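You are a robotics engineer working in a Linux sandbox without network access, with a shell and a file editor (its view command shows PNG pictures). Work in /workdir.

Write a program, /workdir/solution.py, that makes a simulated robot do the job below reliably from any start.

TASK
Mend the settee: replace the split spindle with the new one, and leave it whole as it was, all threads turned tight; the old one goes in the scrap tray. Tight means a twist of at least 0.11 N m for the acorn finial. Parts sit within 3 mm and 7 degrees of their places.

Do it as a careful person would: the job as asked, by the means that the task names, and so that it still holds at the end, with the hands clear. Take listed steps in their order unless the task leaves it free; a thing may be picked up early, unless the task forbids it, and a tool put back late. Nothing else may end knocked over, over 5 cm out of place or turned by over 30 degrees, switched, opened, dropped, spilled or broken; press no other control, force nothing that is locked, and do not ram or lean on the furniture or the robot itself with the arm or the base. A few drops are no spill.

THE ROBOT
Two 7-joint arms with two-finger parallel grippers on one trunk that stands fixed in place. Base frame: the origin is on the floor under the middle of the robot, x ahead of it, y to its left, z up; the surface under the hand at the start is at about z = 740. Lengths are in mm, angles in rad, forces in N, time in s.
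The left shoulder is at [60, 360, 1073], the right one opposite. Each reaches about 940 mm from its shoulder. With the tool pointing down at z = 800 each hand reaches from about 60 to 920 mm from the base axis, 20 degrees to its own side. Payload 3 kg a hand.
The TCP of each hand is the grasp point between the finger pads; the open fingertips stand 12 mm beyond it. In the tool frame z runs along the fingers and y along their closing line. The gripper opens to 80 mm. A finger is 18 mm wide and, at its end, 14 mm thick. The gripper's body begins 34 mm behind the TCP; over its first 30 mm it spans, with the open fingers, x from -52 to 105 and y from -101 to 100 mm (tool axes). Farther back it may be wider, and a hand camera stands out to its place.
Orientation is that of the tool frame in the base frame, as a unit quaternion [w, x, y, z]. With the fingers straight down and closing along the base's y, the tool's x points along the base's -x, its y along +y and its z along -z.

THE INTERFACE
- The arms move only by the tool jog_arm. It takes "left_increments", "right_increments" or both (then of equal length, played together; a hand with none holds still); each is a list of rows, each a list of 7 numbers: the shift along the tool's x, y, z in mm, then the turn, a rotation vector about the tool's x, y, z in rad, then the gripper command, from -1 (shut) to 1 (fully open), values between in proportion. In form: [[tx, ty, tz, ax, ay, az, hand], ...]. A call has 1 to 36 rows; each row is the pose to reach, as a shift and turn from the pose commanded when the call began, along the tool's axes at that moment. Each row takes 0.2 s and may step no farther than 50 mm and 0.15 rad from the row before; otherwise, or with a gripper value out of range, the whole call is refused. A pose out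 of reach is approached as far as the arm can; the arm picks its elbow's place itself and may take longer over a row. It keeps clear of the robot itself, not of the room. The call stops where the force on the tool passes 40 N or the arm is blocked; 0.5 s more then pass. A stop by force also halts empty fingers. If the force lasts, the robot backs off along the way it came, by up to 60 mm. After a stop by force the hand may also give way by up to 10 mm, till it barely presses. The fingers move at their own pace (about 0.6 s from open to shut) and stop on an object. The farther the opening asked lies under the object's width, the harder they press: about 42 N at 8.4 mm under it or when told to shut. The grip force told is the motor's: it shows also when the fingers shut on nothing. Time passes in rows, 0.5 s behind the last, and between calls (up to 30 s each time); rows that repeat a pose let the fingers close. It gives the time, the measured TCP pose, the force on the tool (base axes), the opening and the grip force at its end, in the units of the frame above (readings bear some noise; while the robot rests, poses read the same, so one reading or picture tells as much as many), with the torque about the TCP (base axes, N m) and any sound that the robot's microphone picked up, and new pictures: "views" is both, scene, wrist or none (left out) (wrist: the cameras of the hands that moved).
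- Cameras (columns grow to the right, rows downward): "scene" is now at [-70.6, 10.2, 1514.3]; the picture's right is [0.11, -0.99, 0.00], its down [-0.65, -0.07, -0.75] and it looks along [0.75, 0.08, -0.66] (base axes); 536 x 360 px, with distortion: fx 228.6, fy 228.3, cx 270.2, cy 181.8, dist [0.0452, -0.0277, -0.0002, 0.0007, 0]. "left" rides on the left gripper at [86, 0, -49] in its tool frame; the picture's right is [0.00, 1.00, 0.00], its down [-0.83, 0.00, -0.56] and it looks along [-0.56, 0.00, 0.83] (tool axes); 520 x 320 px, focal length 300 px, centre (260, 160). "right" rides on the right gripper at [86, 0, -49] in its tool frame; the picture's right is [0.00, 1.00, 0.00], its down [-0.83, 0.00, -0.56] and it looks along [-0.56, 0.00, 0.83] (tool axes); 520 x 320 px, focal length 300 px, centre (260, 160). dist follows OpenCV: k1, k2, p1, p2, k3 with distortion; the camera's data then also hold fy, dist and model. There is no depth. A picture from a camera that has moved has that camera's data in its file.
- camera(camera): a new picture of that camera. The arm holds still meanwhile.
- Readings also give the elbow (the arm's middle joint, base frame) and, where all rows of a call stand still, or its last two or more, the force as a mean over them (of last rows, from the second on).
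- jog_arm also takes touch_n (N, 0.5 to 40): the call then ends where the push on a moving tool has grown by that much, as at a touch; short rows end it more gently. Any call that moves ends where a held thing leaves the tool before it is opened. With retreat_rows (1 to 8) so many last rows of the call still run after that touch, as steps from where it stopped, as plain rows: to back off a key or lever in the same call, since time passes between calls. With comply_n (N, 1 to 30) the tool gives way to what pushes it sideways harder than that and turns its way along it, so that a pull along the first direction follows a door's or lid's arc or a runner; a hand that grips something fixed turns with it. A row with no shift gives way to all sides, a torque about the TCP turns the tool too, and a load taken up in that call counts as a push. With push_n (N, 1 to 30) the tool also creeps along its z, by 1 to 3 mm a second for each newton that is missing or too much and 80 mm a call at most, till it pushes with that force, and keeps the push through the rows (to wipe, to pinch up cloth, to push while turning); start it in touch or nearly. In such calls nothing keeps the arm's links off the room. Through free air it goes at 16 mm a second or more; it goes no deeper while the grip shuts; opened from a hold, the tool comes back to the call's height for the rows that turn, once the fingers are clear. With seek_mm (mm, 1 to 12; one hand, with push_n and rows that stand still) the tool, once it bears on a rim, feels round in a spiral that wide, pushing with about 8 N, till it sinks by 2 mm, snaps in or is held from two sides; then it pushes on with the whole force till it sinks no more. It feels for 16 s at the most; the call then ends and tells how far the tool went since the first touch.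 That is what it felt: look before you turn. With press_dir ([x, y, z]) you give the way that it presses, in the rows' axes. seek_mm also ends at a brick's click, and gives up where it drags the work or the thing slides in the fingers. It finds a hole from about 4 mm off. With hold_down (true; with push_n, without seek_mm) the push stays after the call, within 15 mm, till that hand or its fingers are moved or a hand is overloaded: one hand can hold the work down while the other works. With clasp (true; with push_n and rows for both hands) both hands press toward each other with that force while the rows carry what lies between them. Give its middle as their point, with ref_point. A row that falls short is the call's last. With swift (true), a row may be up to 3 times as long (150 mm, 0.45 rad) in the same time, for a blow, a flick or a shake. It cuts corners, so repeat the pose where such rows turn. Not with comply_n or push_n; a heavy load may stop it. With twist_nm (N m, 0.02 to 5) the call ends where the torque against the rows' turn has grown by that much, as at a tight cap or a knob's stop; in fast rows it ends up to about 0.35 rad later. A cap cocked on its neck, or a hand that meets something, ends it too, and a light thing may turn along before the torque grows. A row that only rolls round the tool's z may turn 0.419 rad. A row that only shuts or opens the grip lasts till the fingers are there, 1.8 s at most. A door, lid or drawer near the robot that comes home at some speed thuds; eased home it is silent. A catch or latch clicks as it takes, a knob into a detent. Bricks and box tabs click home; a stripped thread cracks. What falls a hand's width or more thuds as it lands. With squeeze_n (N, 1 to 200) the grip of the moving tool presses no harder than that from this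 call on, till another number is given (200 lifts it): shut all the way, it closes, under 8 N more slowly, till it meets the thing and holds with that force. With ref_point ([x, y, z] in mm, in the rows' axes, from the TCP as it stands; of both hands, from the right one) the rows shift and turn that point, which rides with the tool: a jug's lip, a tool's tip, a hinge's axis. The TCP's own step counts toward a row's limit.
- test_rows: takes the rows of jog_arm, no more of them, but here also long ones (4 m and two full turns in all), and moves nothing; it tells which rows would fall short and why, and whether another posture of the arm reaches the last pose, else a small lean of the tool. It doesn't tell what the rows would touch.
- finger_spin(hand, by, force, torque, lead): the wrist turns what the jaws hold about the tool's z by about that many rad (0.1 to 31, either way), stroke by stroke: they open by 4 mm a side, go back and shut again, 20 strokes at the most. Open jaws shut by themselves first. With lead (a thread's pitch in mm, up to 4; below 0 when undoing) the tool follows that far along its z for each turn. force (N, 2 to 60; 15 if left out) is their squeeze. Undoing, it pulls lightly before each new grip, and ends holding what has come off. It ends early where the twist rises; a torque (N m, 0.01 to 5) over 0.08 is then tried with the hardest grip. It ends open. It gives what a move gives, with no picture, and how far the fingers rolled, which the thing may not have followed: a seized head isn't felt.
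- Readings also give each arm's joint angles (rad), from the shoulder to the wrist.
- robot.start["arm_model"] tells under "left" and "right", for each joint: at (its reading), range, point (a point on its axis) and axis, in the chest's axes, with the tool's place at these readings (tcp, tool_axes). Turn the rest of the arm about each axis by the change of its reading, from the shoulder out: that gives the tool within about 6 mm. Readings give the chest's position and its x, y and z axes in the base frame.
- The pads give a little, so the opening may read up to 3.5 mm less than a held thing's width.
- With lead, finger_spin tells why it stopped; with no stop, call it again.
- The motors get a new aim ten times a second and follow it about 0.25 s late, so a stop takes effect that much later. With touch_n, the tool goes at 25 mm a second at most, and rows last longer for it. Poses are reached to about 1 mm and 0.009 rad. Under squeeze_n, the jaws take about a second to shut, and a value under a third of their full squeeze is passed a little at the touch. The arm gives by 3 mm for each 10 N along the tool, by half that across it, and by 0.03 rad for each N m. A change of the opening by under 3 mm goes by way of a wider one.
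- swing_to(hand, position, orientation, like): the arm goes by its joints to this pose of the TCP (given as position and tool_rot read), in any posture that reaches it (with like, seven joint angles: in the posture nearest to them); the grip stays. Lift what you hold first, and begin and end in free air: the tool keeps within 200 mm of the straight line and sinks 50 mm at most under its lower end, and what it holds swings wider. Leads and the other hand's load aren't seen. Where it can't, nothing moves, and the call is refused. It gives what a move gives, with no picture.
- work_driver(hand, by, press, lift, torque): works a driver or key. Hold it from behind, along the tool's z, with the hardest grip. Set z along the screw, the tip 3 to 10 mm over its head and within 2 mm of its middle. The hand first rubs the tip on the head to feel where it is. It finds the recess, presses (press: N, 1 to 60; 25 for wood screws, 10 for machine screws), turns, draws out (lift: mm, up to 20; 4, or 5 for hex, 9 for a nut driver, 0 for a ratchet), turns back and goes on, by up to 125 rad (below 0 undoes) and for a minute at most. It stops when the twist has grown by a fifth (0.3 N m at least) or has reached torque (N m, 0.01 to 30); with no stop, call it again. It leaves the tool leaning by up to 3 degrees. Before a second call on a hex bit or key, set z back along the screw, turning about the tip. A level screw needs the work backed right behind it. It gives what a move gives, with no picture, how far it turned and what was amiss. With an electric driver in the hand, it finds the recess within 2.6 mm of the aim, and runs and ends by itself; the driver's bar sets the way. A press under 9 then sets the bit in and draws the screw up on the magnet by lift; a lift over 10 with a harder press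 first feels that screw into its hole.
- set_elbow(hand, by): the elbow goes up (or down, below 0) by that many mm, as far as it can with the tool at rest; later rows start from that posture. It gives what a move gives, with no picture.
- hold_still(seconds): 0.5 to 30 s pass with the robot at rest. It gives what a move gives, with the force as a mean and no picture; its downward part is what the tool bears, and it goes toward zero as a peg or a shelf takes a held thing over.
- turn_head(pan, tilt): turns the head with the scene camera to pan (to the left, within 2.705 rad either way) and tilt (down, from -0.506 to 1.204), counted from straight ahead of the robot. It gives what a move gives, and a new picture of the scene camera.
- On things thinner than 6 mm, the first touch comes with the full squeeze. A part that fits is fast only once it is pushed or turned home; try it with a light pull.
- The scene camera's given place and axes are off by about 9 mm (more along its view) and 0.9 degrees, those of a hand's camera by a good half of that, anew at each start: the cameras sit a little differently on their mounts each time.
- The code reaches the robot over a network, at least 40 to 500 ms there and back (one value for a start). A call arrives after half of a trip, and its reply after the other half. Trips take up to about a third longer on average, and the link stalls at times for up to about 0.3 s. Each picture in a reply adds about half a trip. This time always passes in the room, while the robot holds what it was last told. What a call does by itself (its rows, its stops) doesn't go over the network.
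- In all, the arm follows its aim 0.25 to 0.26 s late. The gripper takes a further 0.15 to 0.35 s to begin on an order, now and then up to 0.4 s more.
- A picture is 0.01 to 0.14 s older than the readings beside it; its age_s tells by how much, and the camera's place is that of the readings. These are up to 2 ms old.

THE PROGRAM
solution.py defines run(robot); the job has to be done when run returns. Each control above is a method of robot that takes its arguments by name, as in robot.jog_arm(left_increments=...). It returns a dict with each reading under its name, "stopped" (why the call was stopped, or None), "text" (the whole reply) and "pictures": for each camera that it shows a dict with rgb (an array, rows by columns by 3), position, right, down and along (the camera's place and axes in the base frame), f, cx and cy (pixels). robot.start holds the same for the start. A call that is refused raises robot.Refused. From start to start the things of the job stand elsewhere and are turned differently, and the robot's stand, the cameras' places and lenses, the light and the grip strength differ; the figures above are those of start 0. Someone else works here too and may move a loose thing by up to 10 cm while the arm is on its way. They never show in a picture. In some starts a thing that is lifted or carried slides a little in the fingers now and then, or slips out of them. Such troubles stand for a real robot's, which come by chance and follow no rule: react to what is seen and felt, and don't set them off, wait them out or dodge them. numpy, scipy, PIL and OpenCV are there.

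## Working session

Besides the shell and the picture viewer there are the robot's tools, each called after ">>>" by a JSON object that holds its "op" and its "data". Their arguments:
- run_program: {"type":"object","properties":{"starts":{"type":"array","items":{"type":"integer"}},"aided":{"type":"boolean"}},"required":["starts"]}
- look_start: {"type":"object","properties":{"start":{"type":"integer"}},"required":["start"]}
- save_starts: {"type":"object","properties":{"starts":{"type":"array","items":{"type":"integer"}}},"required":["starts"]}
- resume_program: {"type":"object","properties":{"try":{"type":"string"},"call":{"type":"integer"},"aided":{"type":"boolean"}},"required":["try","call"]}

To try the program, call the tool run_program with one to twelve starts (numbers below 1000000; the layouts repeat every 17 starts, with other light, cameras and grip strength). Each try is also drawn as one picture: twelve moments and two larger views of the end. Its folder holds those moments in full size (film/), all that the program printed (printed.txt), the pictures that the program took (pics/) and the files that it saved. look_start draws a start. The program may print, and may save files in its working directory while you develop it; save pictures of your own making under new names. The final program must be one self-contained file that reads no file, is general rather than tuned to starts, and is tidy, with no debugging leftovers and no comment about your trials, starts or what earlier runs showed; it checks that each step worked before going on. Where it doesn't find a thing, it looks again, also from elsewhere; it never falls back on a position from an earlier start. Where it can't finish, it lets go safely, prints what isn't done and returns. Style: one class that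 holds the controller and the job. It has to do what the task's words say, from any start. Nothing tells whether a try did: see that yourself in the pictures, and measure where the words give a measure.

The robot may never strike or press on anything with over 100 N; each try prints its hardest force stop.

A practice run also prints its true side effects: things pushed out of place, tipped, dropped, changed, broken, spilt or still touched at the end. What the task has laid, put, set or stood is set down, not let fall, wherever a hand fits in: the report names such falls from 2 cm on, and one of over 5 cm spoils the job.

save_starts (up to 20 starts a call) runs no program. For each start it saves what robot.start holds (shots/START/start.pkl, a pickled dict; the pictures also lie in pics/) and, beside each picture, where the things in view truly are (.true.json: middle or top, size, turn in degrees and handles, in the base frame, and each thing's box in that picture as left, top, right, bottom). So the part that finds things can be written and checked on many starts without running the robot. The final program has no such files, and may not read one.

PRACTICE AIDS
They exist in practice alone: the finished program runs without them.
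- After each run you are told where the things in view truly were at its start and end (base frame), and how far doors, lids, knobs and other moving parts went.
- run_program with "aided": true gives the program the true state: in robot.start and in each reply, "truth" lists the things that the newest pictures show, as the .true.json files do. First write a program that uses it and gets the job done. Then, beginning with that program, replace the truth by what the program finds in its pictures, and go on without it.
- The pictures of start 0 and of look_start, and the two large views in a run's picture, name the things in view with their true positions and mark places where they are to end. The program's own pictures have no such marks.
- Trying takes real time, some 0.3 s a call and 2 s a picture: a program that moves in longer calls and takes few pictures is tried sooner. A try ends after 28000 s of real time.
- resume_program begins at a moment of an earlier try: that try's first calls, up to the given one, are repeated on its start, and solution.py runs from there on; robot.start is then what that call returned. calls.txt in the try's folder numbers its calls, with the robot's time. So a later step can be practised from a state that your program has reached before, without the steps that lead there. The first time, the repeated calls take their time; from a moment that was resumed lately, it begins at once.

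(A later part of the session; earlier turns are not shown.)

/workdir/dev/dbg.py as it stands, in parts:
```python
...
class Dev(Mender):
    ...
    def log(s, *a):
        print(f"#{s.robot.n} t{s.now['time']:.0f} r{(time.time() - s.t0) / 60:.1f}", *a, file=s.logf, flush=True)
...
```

```bash
cd /workdir; cat > lg.sh <<'E'
#!/bin/bash
# lg.sh run_dir from to [width]
awk -v a=$2 -v b=$3 '{n=substr($1,2)+0; if (n>=a && n<=b) print}' runs/$1/log.txt | sed -e 's/jog_arm //; s/ \[\]$//; s/force on the tool changed by as much as was asked/TOUCH/; s/  */ /g; s/\[ /[/g; s/ \]/]/g; s/, / /g; s/ r\[0\. 0\. 0\.\]//g' | cut -c1-${4:-200}
E
chmod +x lg.sh; ./lg.sh 023_start5 92 230 330 | grep -v search
```

```text
#93 t238 r10.1 ===== take the near finial off state saved
#93 t238 r10.1 route 2 legs 0.1s
#96 t245 r10.2 refit 1v 0.2s settee 0.99 | settee [579.9 9.7 739.2] r[0. 0. -76.4] m0.98/322
#98 t248 r10.3 refit 2v 0.5s settee 0.93 | settee [579.5 9.4 739.2] r[0. 0. -76.3] m0.91/788 | crest rail d[0. 0. 0.1] r[-0. -0.1 -0.] m0.98/276 | right bobbin d[0. 0. 0.7] m0.74/82 | right arm rest d[0.2 0.1 -0.4] r[0. -1.8 -0.3] m0.96/121 | left finial d[0. 0. 2.6] r[0. 0. -0.] m0.00/0
#102 t259 r10.4 refit 1v 0.2s settee 0.94 | settee [580.1 9.4 739.2] r[0. 0. -76.4] m0.94/338
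#105 t265 r10.5 right [568.5 -100.8 879.9] F [0.6 -0.1 -1.0] T [0.0 0.02 -0.01] op 44.0 w1.13 
#109 t270 r10.6 right [570.2 -100.8 881.8] F [0.2 1.0 -0.8] T [-0.06 0.04 -0.03] op 25.4 w1.13 
#110 t278 r11.2 right [605.9 -148.8 887.7] F [0.9 -0.1 -0.7] T [-0.02 0.01 0.0] op 25.4 w0.11 
#111 t280 r11.3 right [613.1 -152.2 886.3] F [0.7 0.5 0.0] T [-0.01 0.03 0.0] op 25.4 w-0.01 
#112 t282 r11.4 right [613.2 -151.7 882.7] F [0.4 0.3 -0.1] T [0.03 -0.02 -0.02] op 25.4 w-0.00 
#116 t287 r11.5 refit 1v 0.3s settee 0.90 | settee [581. 8.6 739.2] r[0. 0. -76.1] m0.95/381
#118 t292 r11.6 refit 2v 0.6s settee 0.94 | settee [581.1 8.8 739.2] r[0. 0. -76.2] m0.95/674 | crest rail d[0. 0. 5.5] r[0. -2.8 0.] m0.87/226 | right bobbin d[0. 0. 2.1] m0.66/107 | right arm rest d[0.3 1.2 0.] r[0.1 8.4 49.6] m0.81/94 | left finial d[0. 0. 2.5] r[0. 0. -0.] m0.77/34
#118 t292 r11.6 ===== swing the arm rest aside state saved
#121 t301 r11.7 refit 1v 0.2s settee 0.93 | settee [581.3 9.1 739.2] r[0. 0. -76.1] m0.93/408
#126 t309 r11.8 right [567.2 -103.6 853.1] F [-0.3 1.1 0.4] T [-0.01 0.0 0.04] op 36.6 w2.60 
#127 t311 r11.8 right [567.3 -103.8 853.3] F [0.5 0.0 0.5] T [0.01 0.0 -0.02] op 18.0 w2.60 
#128 t312 r11.9 right [566.9 -104.1 869.7] F [-0.7 -0.6 0.1] T [0.03 0.04 0.01] op 18.0 w2.56 
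#129 t314 r11.9 right [566.9 -103.9 913.3] F [-0.1 -0.3 -0.6] T [0.03 0.01 -0.01] op 18.0 w2.46 
#129 t314 r11.9 route 2 legs 0.3s
#132 t324 r12.1 refit 1v 0.2s settee 0.90 | split spindle [2.8 0. 6.1] r[62.3 -142.9 -14.] m0.26/34
#133 t327 r12.1 right [639.9 -206.2 802.6] F [-0.3 -0.4 0.1] T [-0.02 -0.02 -0.02] op 18.0 w1.79 
#134 t329 r12.2 right [639.3 -206.1 766.3] F [-0.8 -0.5 0.0] T [0.01 -0.01 -0.01] op 18.0 w1.71 row 2 (right TOUCH
#136 t333 r12.2 route 2 legs 0.1s
#141 t343 r12.3 refit 2v 0.3s settee 0.80 | split spindle [645.2 -213.6 751.8] r[-52.4 78.5 52.4] m0.76/62
#141 t343 r12.3 refit 2v 0.2s settee 0.80 | split spindle [667.9 -188.8 773.8] m0.11/41
#141 t343 r12.3 ===== put the split spindle in the scrap tray state saved
#145 t351 r12.5 refit 1v 0.2s settee 0.77 | new spindle [625.4 168.5 773.8] m0.88/119
#150 t359 r12.5 left [624.0 168.6 778.9] F [0.3 -0.8 0.8] T [0.02 0.01 -0.02] op 36.8 w1.54 
#151 t361 r12.6 left [624.0 168.6 779.1] F [0.5 0.1 -0.2] T [0.01 0.02 0.0] op 18.0 w1.54 
#152 t363 r12.6 left [625.3 167.9 858.4] F [0.4 -0.3 -0.4] T [-0.05 0.0 0.0] op 18.0 w1.46 
#152 t363 r12.6 route 3 legs 0.6s
#156 t374 r12.8 left [568.4 -103.6 911.2] F [-0.7 0.5 1.0] T [-0.03 -0.03 0.04] op 18.0 w-2.36 
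#157 t374 r12.9 refit 1v 0.3s settee 0.82 | new spindle [4.2 0.1 4.8] r[-130.1 -87. 39.7] m0.40/43 | settee [579.6 9.1 739.2] r[0. 0. -76.1] m0.82/395
#158 t377 r12.9 left [567.1 -102.4 873.0] F [-0.1 -0.4 -0.2] T [-0.01 0.01 -0.02] op 18.0 w-2.42 
#159 t377 r12.9 refit 1v 0.4s settee 0.77 | new spindle [4.1 1.1 4.6] r[-130.6 -87.3 39.] m0.75/54 | settee [579.7 8.8 739.2] r[0. 0. -76.] m0.77/396
#160 t379 r12.9 left [567.3 -102.4 867.2] F [-0.1 -0.4 -0.6] T [-0.06 -0.01 -0.03] op 18.0 w-2.41 
#161 t380 r13.0 left [566.3 -103.7 866.9] F [0.3 0.3 -0.2] T [-0.02 0.0 0.0] op 18.0 w-2.41 
#162 t381 r13.0 left [567.5 -103.6 866.9] F [0.8 -0.2 -0.3] T [-0.01 0.05 -0.02] op 18.0 w-2.41 
#163 t383 r13.1 left [568.0 -103.4 859.7] F [0.6 -0.5 -0.7] T [0.01 0.0 -0.02] op 18.0 w-2.42 row 6 (left TOUCH
#163 t383 r13.1 ===== TROUBLE state saved
#164 t387 r13.1 left [568.3 -103.5 920.5] F [-0.7 0.0 0.9] T [-0.02 -0.02 0.03] op 18.0 w-2.30 
#166 t389 r13.2 refit 1v 0.3s settee 0.88 | settee [580.1 9.2 739.2] r[0. 0. -76.3] m0.96/308
#168 t392 r13.3 refit 2v 0.6s settee 0.92 | settee [579.8 8.9 739.2] r[0. 0. -76.3] m0.91/800 | crest rail d[0. 0. 0.3] r[0. -0.3 0.] m0.96/157 | right bobbin d[0. 0. 0.9] m0.80/39 | right arm rest d[0.4 1.1 -0.2] r[-1.9 3. 49.8] m0.96/156 | left finial d[0. 0. 2.5] r[0. 0. -0.] m0.00/0
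#170 t396 r13.3 left [567.7 -104.4 912.0] F [-0.3 0.2 0.5] T [0.0 -0.01 0.02] op 18.0 w-2.32 
#171 t397 r13.4 left [567.7 -104.2 912.1] F [0.1 -0.8 0.3] T [-0.01 -0.02 0.01] op 18.0 w-2.33 
#172 t398 r13.4 left [566.0 -104.0 912.0] F [0.2 0.1 0.0] T [-0.01 0.02 0.01] op 18.0 w-2.33 
#173 t399 r13.4 left [566.3 -102.9 912.2] F [-0.7 -0.3 -0.1] T [0.01 -0.05 -0.02] op 18.0 w-2.33 
#174 t399 r13.4 refit 1v 0.3s settee 0.80 | new spindle [4.8 0.5 4.1] r[-130.5 -87.3 39.] m0.81/42 | settee [579.3 8.7 739.2] r[0. 0. -76.2] m0.80/388
#175 t402 r13.5 left [567.2 -103.8 874.2] F [-0.6 0.6 0.0] T [0.04 -0.01 0.01] op 18.0 w-2.39 
#176 t403 r13.5 left [567.4 -102.7 873.0] F [-1.3 1.0 -1.3] T [-0.03 -0.03 -0.02] op 18.0 w-2.40 
#177 t404 r13.5 left [567.4 -102.8 873.0] F [-0.1 -0.7 -0.2] T [0.01 0.0 0.03] op 18.0 w-2.40 
#178 t404 r13.5 refit 1v 0.3s settee 0.76 | new spindle [4.2 0.8 4.6] r[-130.9 -87.6 38.4] m0.82/55 | settee [579.3 8.8 739.2] r[0. 0. -76.2] m0.76/394
#179 t406 r13.5 left [566.1 -103.4 867.1] F [-0.3 0.5 0.5] T [0.01 -0.02 -0.02] op 18.0 w-2.39 
#180 t409 r13.7 left [566.6 -103.6 852.4] F [-0.1 0.0 0.8] T [-0.02 0.0 -0.01] op 18.0 w-2.42 row 10 (left TOUCH
#184 t414 r13.8 refit 1v 0.3s settee 0.98 | settee [579.5 9.4 739.2] r[0. 0. -76.6] m0.98/347
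#186 t418 r13.9 refit 2v 0.7s settee 0.92 | settee [579.2 9. 739.2] r[0. 0. -76.5] m0.90/868 | crest rail d[0. 0. 0.2] r[0. -0.1 0.] m0.98/253 | right bobbin d[0. 0. 0.8] m0.73/83 | right arm rest d[0.4 1. -0.3] r[-1.9 2.8 49.8] m0.97/156 | left finial d[0. 0. 2.5] r[0. 0. -0.] m0.00/0 | new spindle [105.2 -40. 107.2] r[-0. 0.2 
#186 t418 r13.9 ===== fit the new spindle state saved
#190 t428 r14.0 refit 1v 0.3s settee 0.97 | settee [580. 8.8 739.2] r[0. 0. -76.8] m0.97/217
#195 t436 r14.1 right [610.8 -152.9 882.1] F [0.4 0.8 0.0] T [0.01 -0.01 0.02] op 44.0 w-0.09 
#200 t443 r14.2 right [609.7 -151.9 882.8] F [0.1 -0.4 0.4] T [0.01 0.02 0.04] op 25.4 w-0.08 
#201 t451 r14.9 right [570.7 -106.9 896.0] F [0.4 -0.6 -2.0] T [-0.06 0.1 -0.03] op 25.4 w0.93 
#202 t452 r15.0 right [569.7 -101.6 895.7] F [-0.1 -1.5 -0.2] T [-0.01 0.04 0.0] op 25.4 w1.00 
#203 t452 r15.0 refit 1v 0.3s settee 0.98 | right arm rest [-75.1 0.1 14.8] r[124.4 -124. -5.6] m0.63/14 | settee [579.7 8.8 739.2] r[0. 0. -76.6] m0.98/241 | new spindle [105.1 -40. 107.2] m0.72/13
#204 t454 r15.1 right [569.6 -102.7 896.2] F [-1.7 0.2 -0.2] T [0.02 0.06 0.04] op 25.4 w1.00 
#205 t456 r15.1 right [569.6 -102.4 896.1] F [0.6 0.1 0.4] T [-0.03 0.04 -0.01] op 25.4 w1.00 
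#206 t457 r15.2 right [569.8 -101.5 896.9] F [1.2 -0.7 -2.0] T [-0.02 0.13 -0.14] op 25.4 w1.01 
#207 t458 r15.3 right [568.8 -101.1 897.0] F [1.3 -1.3 -0.6] T [-0.01 0.07 -0.14] op 25.4 w1.00 
#208 t462 r15.5 right [568.2 -101.5 883.3] F [0.0 0.9 0.7] T [-0.02 -0.01 -0.05] op 25.4 w1.02 row 13 (right TOUCH
#212 t467 r15.6 refit 1v 0.2s settee 0.87 | settee [579.5 9.1 739.2] r[0. 0. -76.7] m0.92/346
#214 t472 r15.7 refit 2v 0.5s settee 0.95 | settee [579.4 9.4 739.2] r[0. 0. -76.9] m0.96/660 | crest rail d[0. 0. 5.6] r[0. -2.8 0.] m0.89/228 | right bobbin d[0. 0. 0.6] m0.64/109 | right arm rest d[-0.5 -0.5 -0.] r[-0.8 -2.5 0.9] m0.81/63 | left finial d[0. 0. 2.5] r[0. 0. -0.] m0.74/34 | new spindle [105.1 -40. 107.2] m0.00/
#214 t472 r15.7 ===== put the arm rest back state saved
#215 t475 r15.7 right [579.8 -193.5 995.3] F [0.0 -0.6 -1.3] T [-0.01 0.01 0.05] op 0.0 w-0.97 
#217 t477 r15.8 refit 1v 0.3s settee 0.97 | settee [579.7 9. 739.2] r[0. 0. -76.9] m0.96/153
#218 t479 r15.8 right [635.9 -54.7 1014.1] F [0.3 0.3 0.1] T [0.01 -0.01 -0.01] op 0.0 w-0.49 
#219 t480 r15.8 right [635.9 -54.5 1014.2] F [0.1 -0.2 0.1] T [0.0 0.0 0.02] op 0.0 w-0.49 
#220 t482 r15.8 right [636.0 -54.4 1013.0] F [-0.3 0.7 -0.7] T [0.01 -0.06 0.0] op 0.0 w-0.48 
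#221 t483 r15.8 right [635.9 -54.5 1013.2] F [0.4 0.5 -0.5] T [0.0 -0.03 -0.01] op 0.0 w-0.49 
#222 t485 r15.9 right [634.8 -58.0 977.0] F [-0.4 -0.6 0.7] T [-0.01 -0.01 -0.02] op 0.0 w-0.49 
#223 t488 r16.0 right [635.6 -57.3 966.8] F [0.1 -0.3 -0.2] T [0.0 -0.02 -0.01] op 0.0 w-0.48 row 7 (right TOUCH
#224 t489 r16.0 right [636.0 -56.6 1023.5] F [-0.2 -0.6 0.2] T [0.0 0.01 -0.03] op 0.0 w-0.49 
#227 t494 r16.1 refit 1v 0.2s settee 0.93 | settee [579.5 9.5 739.2] r[0. 0. -76.9] m0.97/338
#229 t499 r16.2 refit 2v 0.7s settee 0.95 | settee [579.5 9.6 739.2] r[0. 0. -77.] m0.97/633 | crest rail d[0. 0. 0.] r[0. -0.1 0.] m0.87/243 | right bobbin d[0. 0. 0.5] m0.62/80 | right arm rest d[-0.2 -0.5 -0.2] r[-1.3 -4.6 0.7] m0.91/64 | left finial d[0. 0. 2.5] r[0. 0. -0.] m0.71/33 | new spindle [105.1 -40. 107.2] m0.00/0
#229 t499 r16.2 ===== press the crest rail down state saved
```

View /workdir/runs/023_start5/film.png

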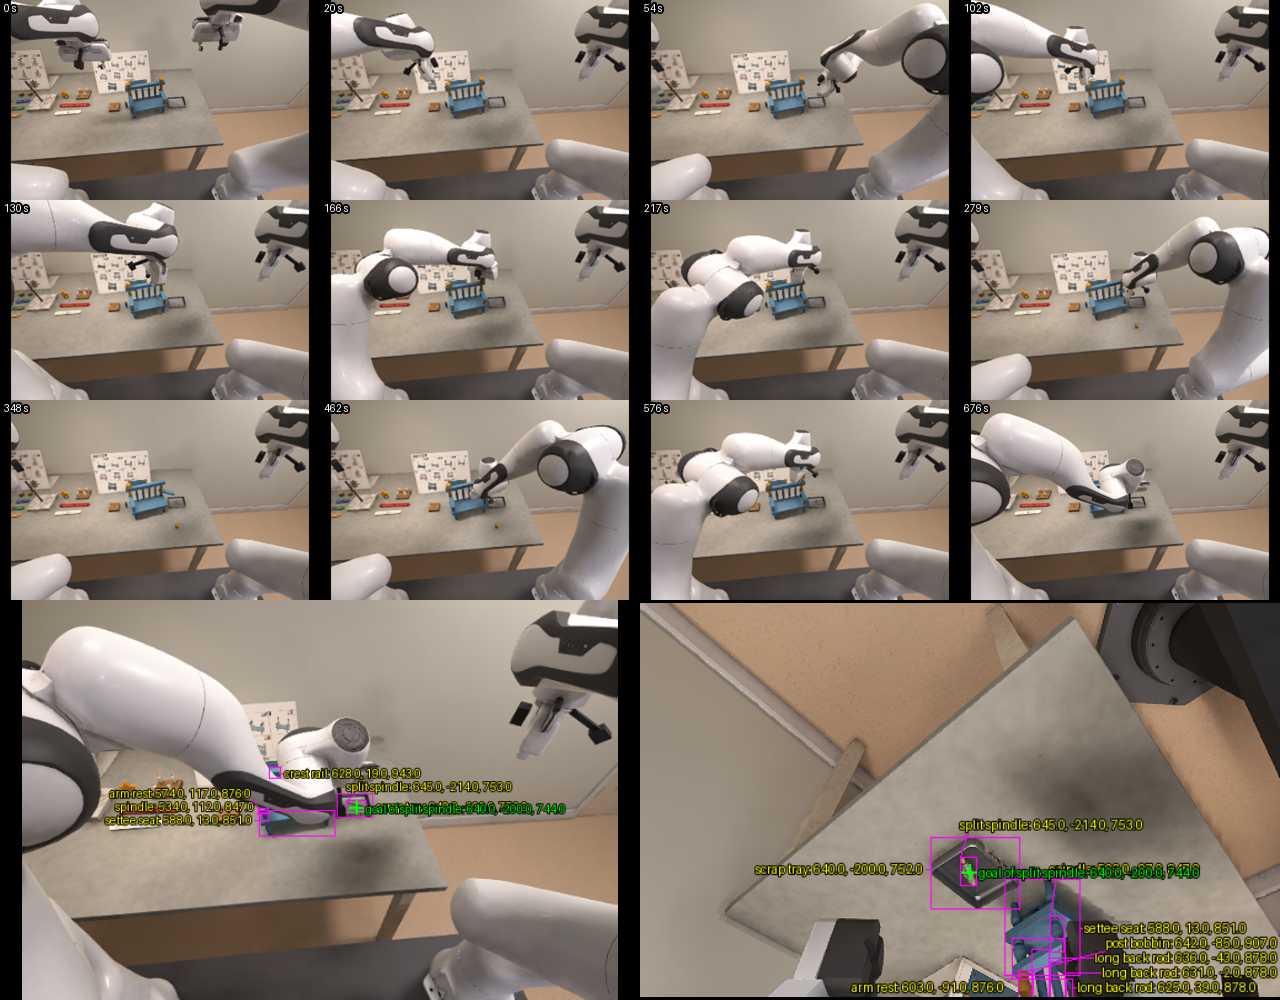

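```bash
cd /workdir && ./lg.sh 023_start5 230 400 170 | grep -v -E "search|route" | awk 'NR<=16 || NR>=24'; echo; ./lg.sh 023_start4 92 130 250| grep -v -E "search|route"
```

```text
#234 t509 r16.4 refit 1v 0.1s settee 0.70 | right finial [427.6 -165.9 759.2] m0.83/85
#239 t517 r16.5 left [427.4 -166.6 759.4] F [0.0 -0.6 -0.3] T [-0.01 0.0 0.0] op 46.3 w-0.99 
#240 t519 r16.5 left [427.8 -166.6 759.6] F [0.7 -0.3 0.9] T [0.03 0.03 -0.01] op 27.0 w-0.98 
#241 t521 r16.5 left [428.8 -166.7 841.0] F [0.0 0.0 -0.1] T [0.02 0.04 0.0] op 27.0 w-0.98 
#244 t526 r16.6 left [642.2 -85.0 1033.5] F [0.4 -0.2 0.5] T [-0.04 0.02 0.0] op 27.0 w-0.54 
#245 t526 r16.7 refit 1v 0.3s settee 0.95 | right finial [-1.2 -0.5 1.6] r[68.8 165.6 0.4] m0.88/47 | settee [578.2 9.3 739.2] r[0. 0. -76.6] m0.58/21
#246 t529 r16.7 left [640.5 -82.7 996.7] F [-0.6 0.2 -0.8] T [0.02 -0.02 0.01] op 27.0 w-0.54 
#247 t530 r16.7 left [641.6 -82.8 996.6] F [0.5 -1.0 -0.3] T [0.01 0.02 -0.01] op 27.0 w-0.55 
#248 t531 r16.8 left [641.4 -81.8 997.1] F [-0.2 0.2 -1.0] T [0.0 0.01 -0.02] op 27.0 w-0.54 
#249 t532 r16.8 left [641.0 -82.0 997.2] F [-0.3 -0.4 -1.1] T [0.03 0.02 0.03] op 27.0 w-0.54 
#250 t532 r16.8 refit 1v 0.3s settee 0.97 | right finial [-1.2 -0.8 1.6] r[69. 166. 0.2] m0.90/46 | settee [578.1 9.5 739.2] r[0. 0. -76.7] m0.81/38
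#251 t535 r16.9 left [641.2 -82.1 995.8] F [-0.6 0.1 -1.3] T [-0.01 0.03 0.03] op 27.0 w-2.45 
#252 t537 r16.9 left [639.5 -84.6 986.8] F [-1.0 0.1 0.5] T [0.01 -0.01 -0.01] op 27.0 w-2.46 
#253 t538 r16.9 left [640.6 -83.6 986.8] F [0.9 -0.6 -0.8] T [-0.03 0.0 0.01] op 27.0 w-2.46 
#254 t539 r17.0 left [639.7 -83.5 987.0] F [-0.6 -0.1 0.5] T [0.0 0.0 -0.01] op 27.0 w-2.45 
#255 t540 r17.0 left [639.5 -84.4 985.7] F [0.0 0.3 -1.3] T [-0.02 0.01 0.02] op 27.0 w-2.45 
#263 t571 r20.1 left [640.4 -84.2 977.4] F [-0.6 -1.6 -0.6] T [-0.04 -0.01 0.01] op 27.0 w2.28 
#264 t575 r20.3 left [640.7 -84.0 977.7] F [-1.6 1.7 -0.2] T [-0.02 -0.02 0.06] op 26.9 w-2.27 
#265 t579 r20.9 left [640.0 -84.5 976.7] F [-0.9 0.5 -0.2] T [-0.02 0.03 0.02] op 26.9 w2.27 
#266 t584 r21.1 left [641.1 -84.6 977.2] F [-0.9 -0.4 0.5] T [-0.03 -0.03 0.02] op 26.8 w-2.27 
#267 t587 r21.9 left [640.7 -83.8 976.2] F [0.1 -0.3 -0.5] T [0.01 0.0 -0.02] op 26.8 w2.28 
#268 t592 r22.1 left [640.2 -84.1 975.7] F [-1.1 0.0 1.3] T [-0.03 0.01 0.02] op 26.8 w-2.28 
#269 t595 r22.9 left [640.6 -84.9 974.9] F [-1.0 -0.8 0.2] T [0.0 0.06 -0.03] op 26.8 w2.27 
#270 t600 r23.1 left [640.9 -84.2 975.7] F [-0.2 -0.9 1.7] T [-0.02 -0.03 0.04] op 27.0 w-2.27 
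#271 t603 r23.8 left [641.4 -83.4 974.8] F [0.3 -0.3 1.8] T [-0.1 -0.01 0.07] op 27.1 w1.12 row 11 (left torque grew by the amount asked
#272 t604 r23.9 left [641.4 -84.8 974.9] F [-0.6 -0.1 0.3] T [-0.05 0.06 0.07] op 27.1 w1.17 
#273 t605 r24.1 left [641.4 -84.8 974.9] F [0.2 -0.1 -0.6] T [0.03 -0.02 0.12] op 27.1 w1.24 
#274 t606 r24.3 left [641.3 -84.9 974.9] F [-0.2 0.6 -0.9] T [0.01 0.02 0.13] op 27.1 w1.29 
#275 t607 r24.6 left [641.4 -84.9 974.9] F [-0.9 0.2 0.6] T [-0.02 0.0 0.18] op 27.1 w1.36 
#279 t616 r24.9 refit 1v 0.3s settee 0.92 | settee [586.7 14.2 739.2] r[0. 0. -82.3] m0.95/315
#279 t616 r24.9 refit 1v 0.3s settee 0.93 | right finial d[0. 0. 0.6] r[0. 0. -0.] m0.91/50
#279 t616 r24.9 ===== screw the near finial on state saved
#281 t619 r24.9 refit 1v 0.3s settee 0.89 | settee [587. 14.7 739.2] r[0. 0. -82.3] m0.98/319
#283 t622 r25.0 refit 2v 0.8s settee 0.88 | settee [586.6 14.2 739.2] r[0. 0. -82.2] m0.89/793 | crest rail d[0. 0. 0.3] r[0. -0.1 0.] m0.84/262 | right bobbin d[0. 0. 0.
#286 t630 r25.1 refit 1v 0.3s settee 0.97 | settee [587.1 13.1 739.2] r[0. 0. -82.2] m0.95/166
#290 t636 r25.2 left [613.1 123.2 976.0] F [-0.7 -0.4 0.3] T [-0.02 0.0 0.0] op 47.8 w0.38 
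#291 t640 r25.3 left [613.5 122.8 975.7] F [-0.5 -0.7 -0.2] T [0.04 -0.01 0.0] op 27.3 w-2.48 
#292 t644 r26.1 left [613.0 122.5 974.5] F [0.6 -1.6 1.0] T [-0.07 0.0 -0.01] op 27.2 w2.43 
#293 t649 r26.3 left [613.5 123.0 974.1] F [-0.7 0.4 0.6] T [0.03 -0.07 -0.02] op 27.2 w-2.43 
#294 t653 r27.3 left [613.5 122.4 973.5] F [-0.4 -0.3 1.2] T [-0.01 0.0 -0.11] op 26.8 w2.38 row 13 (left torque grew by the amount asked
#295 t656 r27.5 left [613.6 123.2 973.6] F [1.3 -0.7 1.0] T [0.04 -0.04 0.04] op 27.3 w1.08 
#296 t657 r27.7 left [613.6 123.2 973.6] F [-0.4 -0.7 -0.1] T [0.0 0.03 0.14] op 27.3 w1.14 
#297 t658 r28.0 left [613.6 123.2 973.6] F [0.5 0.1 0.1] T [0.01 -0.01 0.16] op 27.3 w1.20 
#298 t660 r28.2 left [613.7 123.1 973.6] F [0.4 -0.5 0.1] T [0.0 0.0 0.14] op 27.3 w1.27 
#299 t661 r28.4 left [613.7 123.1 973.6] F [0.8 0.0 0.9] T [0.01 0.0 0.14] op 27.3 w1.33 
#303 t669 r28.6 refit 1v 0.2s settee 0.93 | settee [587.5 13.2 739.2] r[0. 0. -81.9] m0.95/284
#303 t669 r28.6 refit 1v 0.2s settee 0.93 | left finial d[-0. 0. 0.3] m0.78/55
#303 t669 r28.6 ===== tighten the far finial state saved
#303 t669 r28.6 ===== put the settee back state saved
#305 t672 r28.7 refit 1v 0.2s settee 0.88 | settee [587.4 13.6 739.2] r[0. 0. -81.9] m0.97/327
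#307 t675 r28.7 refit 2v 0.5s settee 0.88 | settee [587.1 13.6 739.2] r[0. 0. -81.8] m0.89/786 | crest rail d[0. 0. 0.2] r[0. -0.1 0.] m0.84/262 | right bobbin d[0. 0. 0.
#307 t675 r28.7 ===== check the settee state saved

#94 t203 r8.2 refit 1v 0.3s settee 0.99 | settee [477.3 5.7 738.4] r[-0. -0. -90.9] m0.98/304
#96 t206 r8.3 refit 2v 0.6s settee 0.98 | settee [476.9 6. 738.4] r[-0. -0. -91.] m0.98/579 | crest rail d[0. 0. -0.1] r[0. -0. 0.] m0.97/214 | right bobbin d[0. 0. 0.4] m0.93/64 | right arm rest d[-0. 0. -0.2] r[-0.4 0.3 -0.1] m0.91/76 | left finial
#99 t210 r8.3 refit 1v 0.3s settee 0.98 | settee [477.1 6. 738.4] r[-0. -0. -91.1] m0.98/366
#104 t216 r8.4 right [438.5 -97.9 881.9] F [0.4 -0.1 0.0] T [0.0 0.01 -0.01] op 44.2 w1.55 
#109 t220 r8.5 right [439.5 -98.8 882.3] F [0.6 0.0 0.8] T [-0.02 -0.01 -0.01] op 25.4 w1.55 
#110 t225 r8.9 right [445.0 -128.0 892.5] F [0.1 -1.8 1.0] T [-0.01 -0.02 -0.1] op 25.4 w0.96 row 22 (right TOUCH
#110 t225 r8.9 ===== TROUBLE state saved
#112 t229 r9.0 right [439.4 -126.9 951.6] F [-0.1 -0.1 0.5] T [-0.03 -0.04 0.01] op 41.3 w0.93 
#114 t232 r9.0 refit 1v 0.2s settee 0.76 | settee [476.4 7.8 738.4] r[-0. -0. -91.2] m0.97/327
#116 t238 r9.1 refit 2v 0.5s settee 0.98 | settee [475.8 7.7 738.4] r[-0. -0. -91.3] m0.98/545 | crest rail d[0. 0. 5.6] r[0. -2.6 0.] m0.97/185 | right bobbin d[0. 0. 2.] m0.84/96 | right arm rest d[-1.5 -0.9 3.7] r[0.6 6.2 20.9] m0.51/137 | left fi
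#119 t245 r9.2 refit 1v 0.2s settee 0.99 | settee [476.3 7.6 738.4] r[-0. -0. -91.2] m0.98/331
#121 t248 r9.2 refit 2v 0.5s settee 0.99 | settee [475.8 7.7 738.4] r[-0. -0. -91.3] m0.99/573 | crest rail d[0. 0. 5.7] r[0. -2.6 0.] m0.97/174 | right bobbin d[0. 0. 2.2] m0.93/77 | right arm rest d[-1. -0.7 2.8] r[4.8 7.5 25.2] m0.88/127 | left fi
#124 t252 r9.3 refit 1v 0.3s settee 0.95 | settee [475.9 7.9 738.4] r[-0. -0. -91.3] m0.95/323
#129 t257 r9.4 right [440.3 -130.0 888.5] F [-0.1 0.1 0.1] T [0.01 0.01 0.01] op 44.4 w0.59 row 2 (right TOUCH
#129 t257 r9.4 ===== swing the arm rest aside FAILED state saved
```

```bash
cd /workdir && ./lg.sh 023_start0 35 66 170 | grep -v -E "search|route"; echo; ./lg.sh 023_start13 96 112 250| grep -v -E "search|route"
```

```text
#35 t74 r1.4 refit 2v 0.2s settee 0.95 | new spindle [642.9 327.2 772.5] m0.95/117
#35 t74 r1.4 refit 2v 0.2s settee 0.95 | new spindle [644.5 323.6 749.1] r[4.8 89.9 -4.8] m0.10/172
#35 t74 r1.4 ===== find the parts state saved
#39 t80 r1.5 refit 1v 0.3s settee 0.98 | settee [682.7 83. 738.9] r[0. 0. -59.3] m0.94/90
#44 t87 r1.6 left [716.4 104.0 946.3] F [-0.4 -0.4 -0.5] T [-0.02 -0.05 0.02] op 44.0 w-0.22 
#45 t88 r1.6 left [716.4 104.0 945.9] F [0.2 1.2 -0.8] T [-0.02 -0.01 -0.02] op 21.7 w-0.22 
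#46 t92 r1.8 left [700.9 89.9 948.0] F [2.8 -0.4 0.5] T [0.09 0.03 0.11] op 21.7 w-0.13 
#50 t99 r1.9 refit 1v 0.3s settee 0.97 | settee [669.3 74.5 738.9] r[0. 0. -67.5] m0.97/337
#52 t101 r2.0 refit 2v 0.7s settee 0.94 | settee [669.3 74.8 738.9] r[0. 0. -67.5] m0.93/799 | crest rail d[0. 0. 0.1] r[0. -0. -0.] m0.96/286 | right bobbin d[0. 0. 0.4]
#52 t101 r2.0 ===== bring the settee within reach state saved
#55 t108 r2.1 refit 1v 0.4s settee 0.97 | settee [668.6 75.3 738.9] r[0. 0. -67.7] m0.95/135
#60 t114 r2.1 left [665.0 188.4 972.1] F [0.6 0.3 -0.3] T [0.02 -0.02 0.01] op 47.6 w0.11 
#61 t118 r2.2 left [665.8 187.9 972.8] F [-0.5 -2.0 -0.1] T [-0.02 -0.03 -0.04] op 26.9 w2.46 
#62 t121 r2.8 left [665.2 189.0 973.8] F [0.1 -0.1 0.3] T [0.03 0.05 0.01] op 26.9 w-2.45 
#63 t126 r2.9 left [665.7 188.5 974.1] F [-0.1 0.0 -0.5] T [0.01 -0.03 -0.03] op 26.9 w2.37 
#64 t129 r3.5 left [665.5 188.0 975.2] F [-0.4 -0.1 0.4] T [-0.04 0.03 0.02] op 26.9 w-2.55 

#98 t213 r9.1 refit 1v 0.3s settee 0.94 | settee [555.9 -48.6 738.3] r[0. 0. -80.6] m0.94/373
#103 t218 r9.1 right [536.0 -157.8 882.2] F [-0.1 0.6 -0.1] T [0.01 0.02 -0.01] op 44.0 w1.17 
#106 t221 r9.2 right [537.7 -157.8 881.8] F [-0.8 0.4 -1.6] T [0.02 0.0 0.05] op 25.2 w1.17 
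#107 t226 r9.6 right [550.9 -188.4 892.2] F [0.1 -1.2 1.2] T [0.0 -0.05 -0.14] op 25.2 w0.53 row 23 (right TOUCH
#107 t226 r9.6 ===== TROUBLE state saved
#109 t230 r9.7 right [545.8 -189.6 950.1] F [0.3 -0.7 0.2] T [0.0 0.01 0.03] op 41.1 w0.49 
#111 t233 r9.7 refit 1v 0.2s settee 0.77 | settee [556.5 -48.6 738.3] r[0. 0. -80.4] m0.98/351
```

```bash
cd /workdir; ls; wc -l src/*.py; cat b.sh; cat dev/r_steps.py; cat dev/dbg.py; cat lg.sh
```

```text
b.sh
dev
ed.py
lg.sh
lib.py
mk.sh
old
pics
plan.py
rect.py
runs
shapefit.py
sheet.py
shots
solution.py
src
start0
t1.py
t2.py
t3.py
t4.py
t5.py
t6.py
v
   19 src/a_head.py
   84 src/b_geom.py
  104 src/c_model.py
  245 src/d_vision.py
   86 src/e_arm.py
  316 src/f_control.py
  162 src/g_find.py
  237 src/h_handle.py
  283 src/i_steps.py
 1536 total
#!/bin/bash
# b.sh runner [python assignments]
cd /workdir; r=$1; shift
{ cat src/*.py dev/dbg.py dev/$r.py; echo "RESUME=None;FIRST=0;LAST=99;TRIES=0"; for a in "$@"; do echo "$a"; done; } > solution.py
python3 -c "import solution" && date
def run(robot):
    m = Dev(robot)
    global ATTEMPTS
    if TRIES: ATTEMPTS = TRIES
    try:
        if RESUME: m.load(RESUME)
        steps = m.steps()[FIRST:LAST]; m.steps = lambda: steps
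        if LAST < 13 or TRIES:
            for st in steps:
                if not m.attempt(*st): break
        else: m.mend()
    except Exception: print(traceback.format_exc()[-900:]); m.log(traceback.format_exc()[-300:])
    m.finish()

import pickle, time, traceback, os
np.set_printoptions(precision=1, suppress=True, linewidth=170)
class Proxy:
    def __init__(s, r): s.r = r; s.n = 0; s.start = r.start; s.Refused = r.Refused; s.truth = None; s.pics = 0
    def __getattr__(s, k):
        f = getattr(s.r, k)
        def g(**a):
            s.n += 1
            if k == 'camera': s.pics += 1
            out = f(**a)
            if out.get('truth'): s.truth = out['truth']
            return out
        return g
class Dev(Mender):
    verbose = 1
    def __init__(s, robot):
        s.logf = open('log.txt', 'w'); s.shots = []; s.t0 = time.time()
        super().__init__(Proxy(robot))
    def log(s, *a):
        print(f"#{s.robot.n} t{s.now['time']:.0f} r{(time.time() - s.t0) / 60:.1f}", *a, file=s.logf, flush=True)
    def call(s, control, **a):
        try: st = super().call(control, **a)
        except s.robot.Refused as e: s.log('REFUSED', control, e); raise
        h = s.hand
        if st or 'out of reach' in s.now['text'] or s.verbose > 1 or 'touch_n' in a or (control == 'jog_arm' and s.opening(h) < 30):
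            s.log(control, h, s.now[h + '_position'], 'F', s.now[h + '_wrist_force'], 'T', s.now[h + '_ft_torque'], 'op', s.opening(h), f'w{s.wrist():.2f}', (st or '').replace('stopped in ', '').replace(' hand): the', '').split(';')[0][:110], [l[:200] for l in s.now['text'].split('\n') if 'out of reach' in l or l.startswith('sound')])
        if control == 'swing_to':
            d = np.abs(np.array(a['like']) - s.now[h + '_joint angles']).max()
            if d > 0.3: s.log('swing posture off', np.round(a['like'], 1), np.round(s.now[h + '_joint angles'], 1))
        return st
    def brief(s, n):
        T = s.poses[n]; r = Rotation.from_matrix(T[:3, :3]).as_rotvec()
        if n in SEATS and s.parents.get(n) == 'settee': return f"{n} d{T[:3, 3] - SEATS[n][:3, 3]} r{np.degrees(r)}"
        return f"{n} {T[:3, 3]} r{np.degrees(r)}"
    def refit(s, views, spreads, *a, **k):
        t = time.time(); f = super().refit(views, spreads, *a, **k)
        s.log(f'refit {len(views)}v {time.time() - t:.1f}s settee {match(f, "settee", "crest rail"):.2f} |', ' | '.join(f"{s.brief(n)} m{match(f, n):.2f}/{f.expected[n]}" for n in spreads))
        return f
    def search(s, views, marks, places, turns, without, count=1):
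        t = time.time(); r = super().search(views, marks, places, turns, without, count)
        s.log(f'search {len(views)}v {marks[0][0]} {time.time() - t:.1f}s', [(round(float(sc), 2), p[:3, 3].round().tolist()) for sc, p in r])
        return r
    def picture(s, camera=None):
        v = super().picture(camera)
        s.shots.append(dict(n=s.robot.n, view=v._replace(rgb=v.rgb.astype(np.uint8), tone=None, cues=None, blinds=[])._asdict(), tool=s.tool(s.hand), hand=s.hand, opening=s.opening(s.hand), poses=dict(s.poses), parents=dict(s.parents), truth=s.robot.truth))
        return v
    def route(s, goal):
        t = time.time(); r = super().route(goal)
        if len(r) > 1 or time.time() - t > 1: s.log(f'route {len(r)} legs {time.time() - t:.1f}s')
        return r
    def blueness(s, v, n):
        b = super().blueness(v, n); s.log('blueness', n, round(float(b), 2)); return b
    KEYS = 'aims grips hand table poses parents sign arm_rest bobbin finial far_finial socket first_place'.split()
    def attempt(s, text, step):
        ok = super().attempt(text, step); s.save(text + ('' if ok else ' FAILED')); pickle.dump(s.shots, open('shots.pkl', 'wb')); return ok
    def withdraw(s):
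        s.save('TROUBLE'); super().withdraw()
    def save(s, tag):
        pickle.dump({'sheet': [p.pose for p in s.sheet], **{k: getattr(s, k) for k in s.KEYS}}, open(f'state_{s.robot.n}.pkl', 'wb')); s.log('=====', tag, 'state saved')
    def load(s, path):
        s.__dict__.update(pickle.load(open(path, 'rb'))); s.sheet = [Piece('sheet', SHEET, HIDDEN, p) for p in s.sheet]; s.robot.n = int(path.split('_')[-1][:-4]); s.aims = {h: s.tool(h) for h in HANDS}
    def finish(s):
        pickle.dump(s.shots, open('shots.pkl', 'wb')); print('calls', s.robot.n, 'pics', s.robot.pics, 'time', s.now['time'])
#!/bin/bash
# lg.sh run_dir from to [width]
awk -v a=$2 -v b=$3 '{n=substr($1,2)+0; if (n>=a && n<=b) print}' runs/$1/log.txt | sed -e 's/jog_arm //; s/ \[\]$//; s/force on the tool changed by as much as was asked/TOUCH/; s/  */ /g; s/\[ /[/g; s/ \]/]/g; s/, / /g; s/ r\[0\. 0\. 0\.\]//g' | cut -c1-${4:-200}
```

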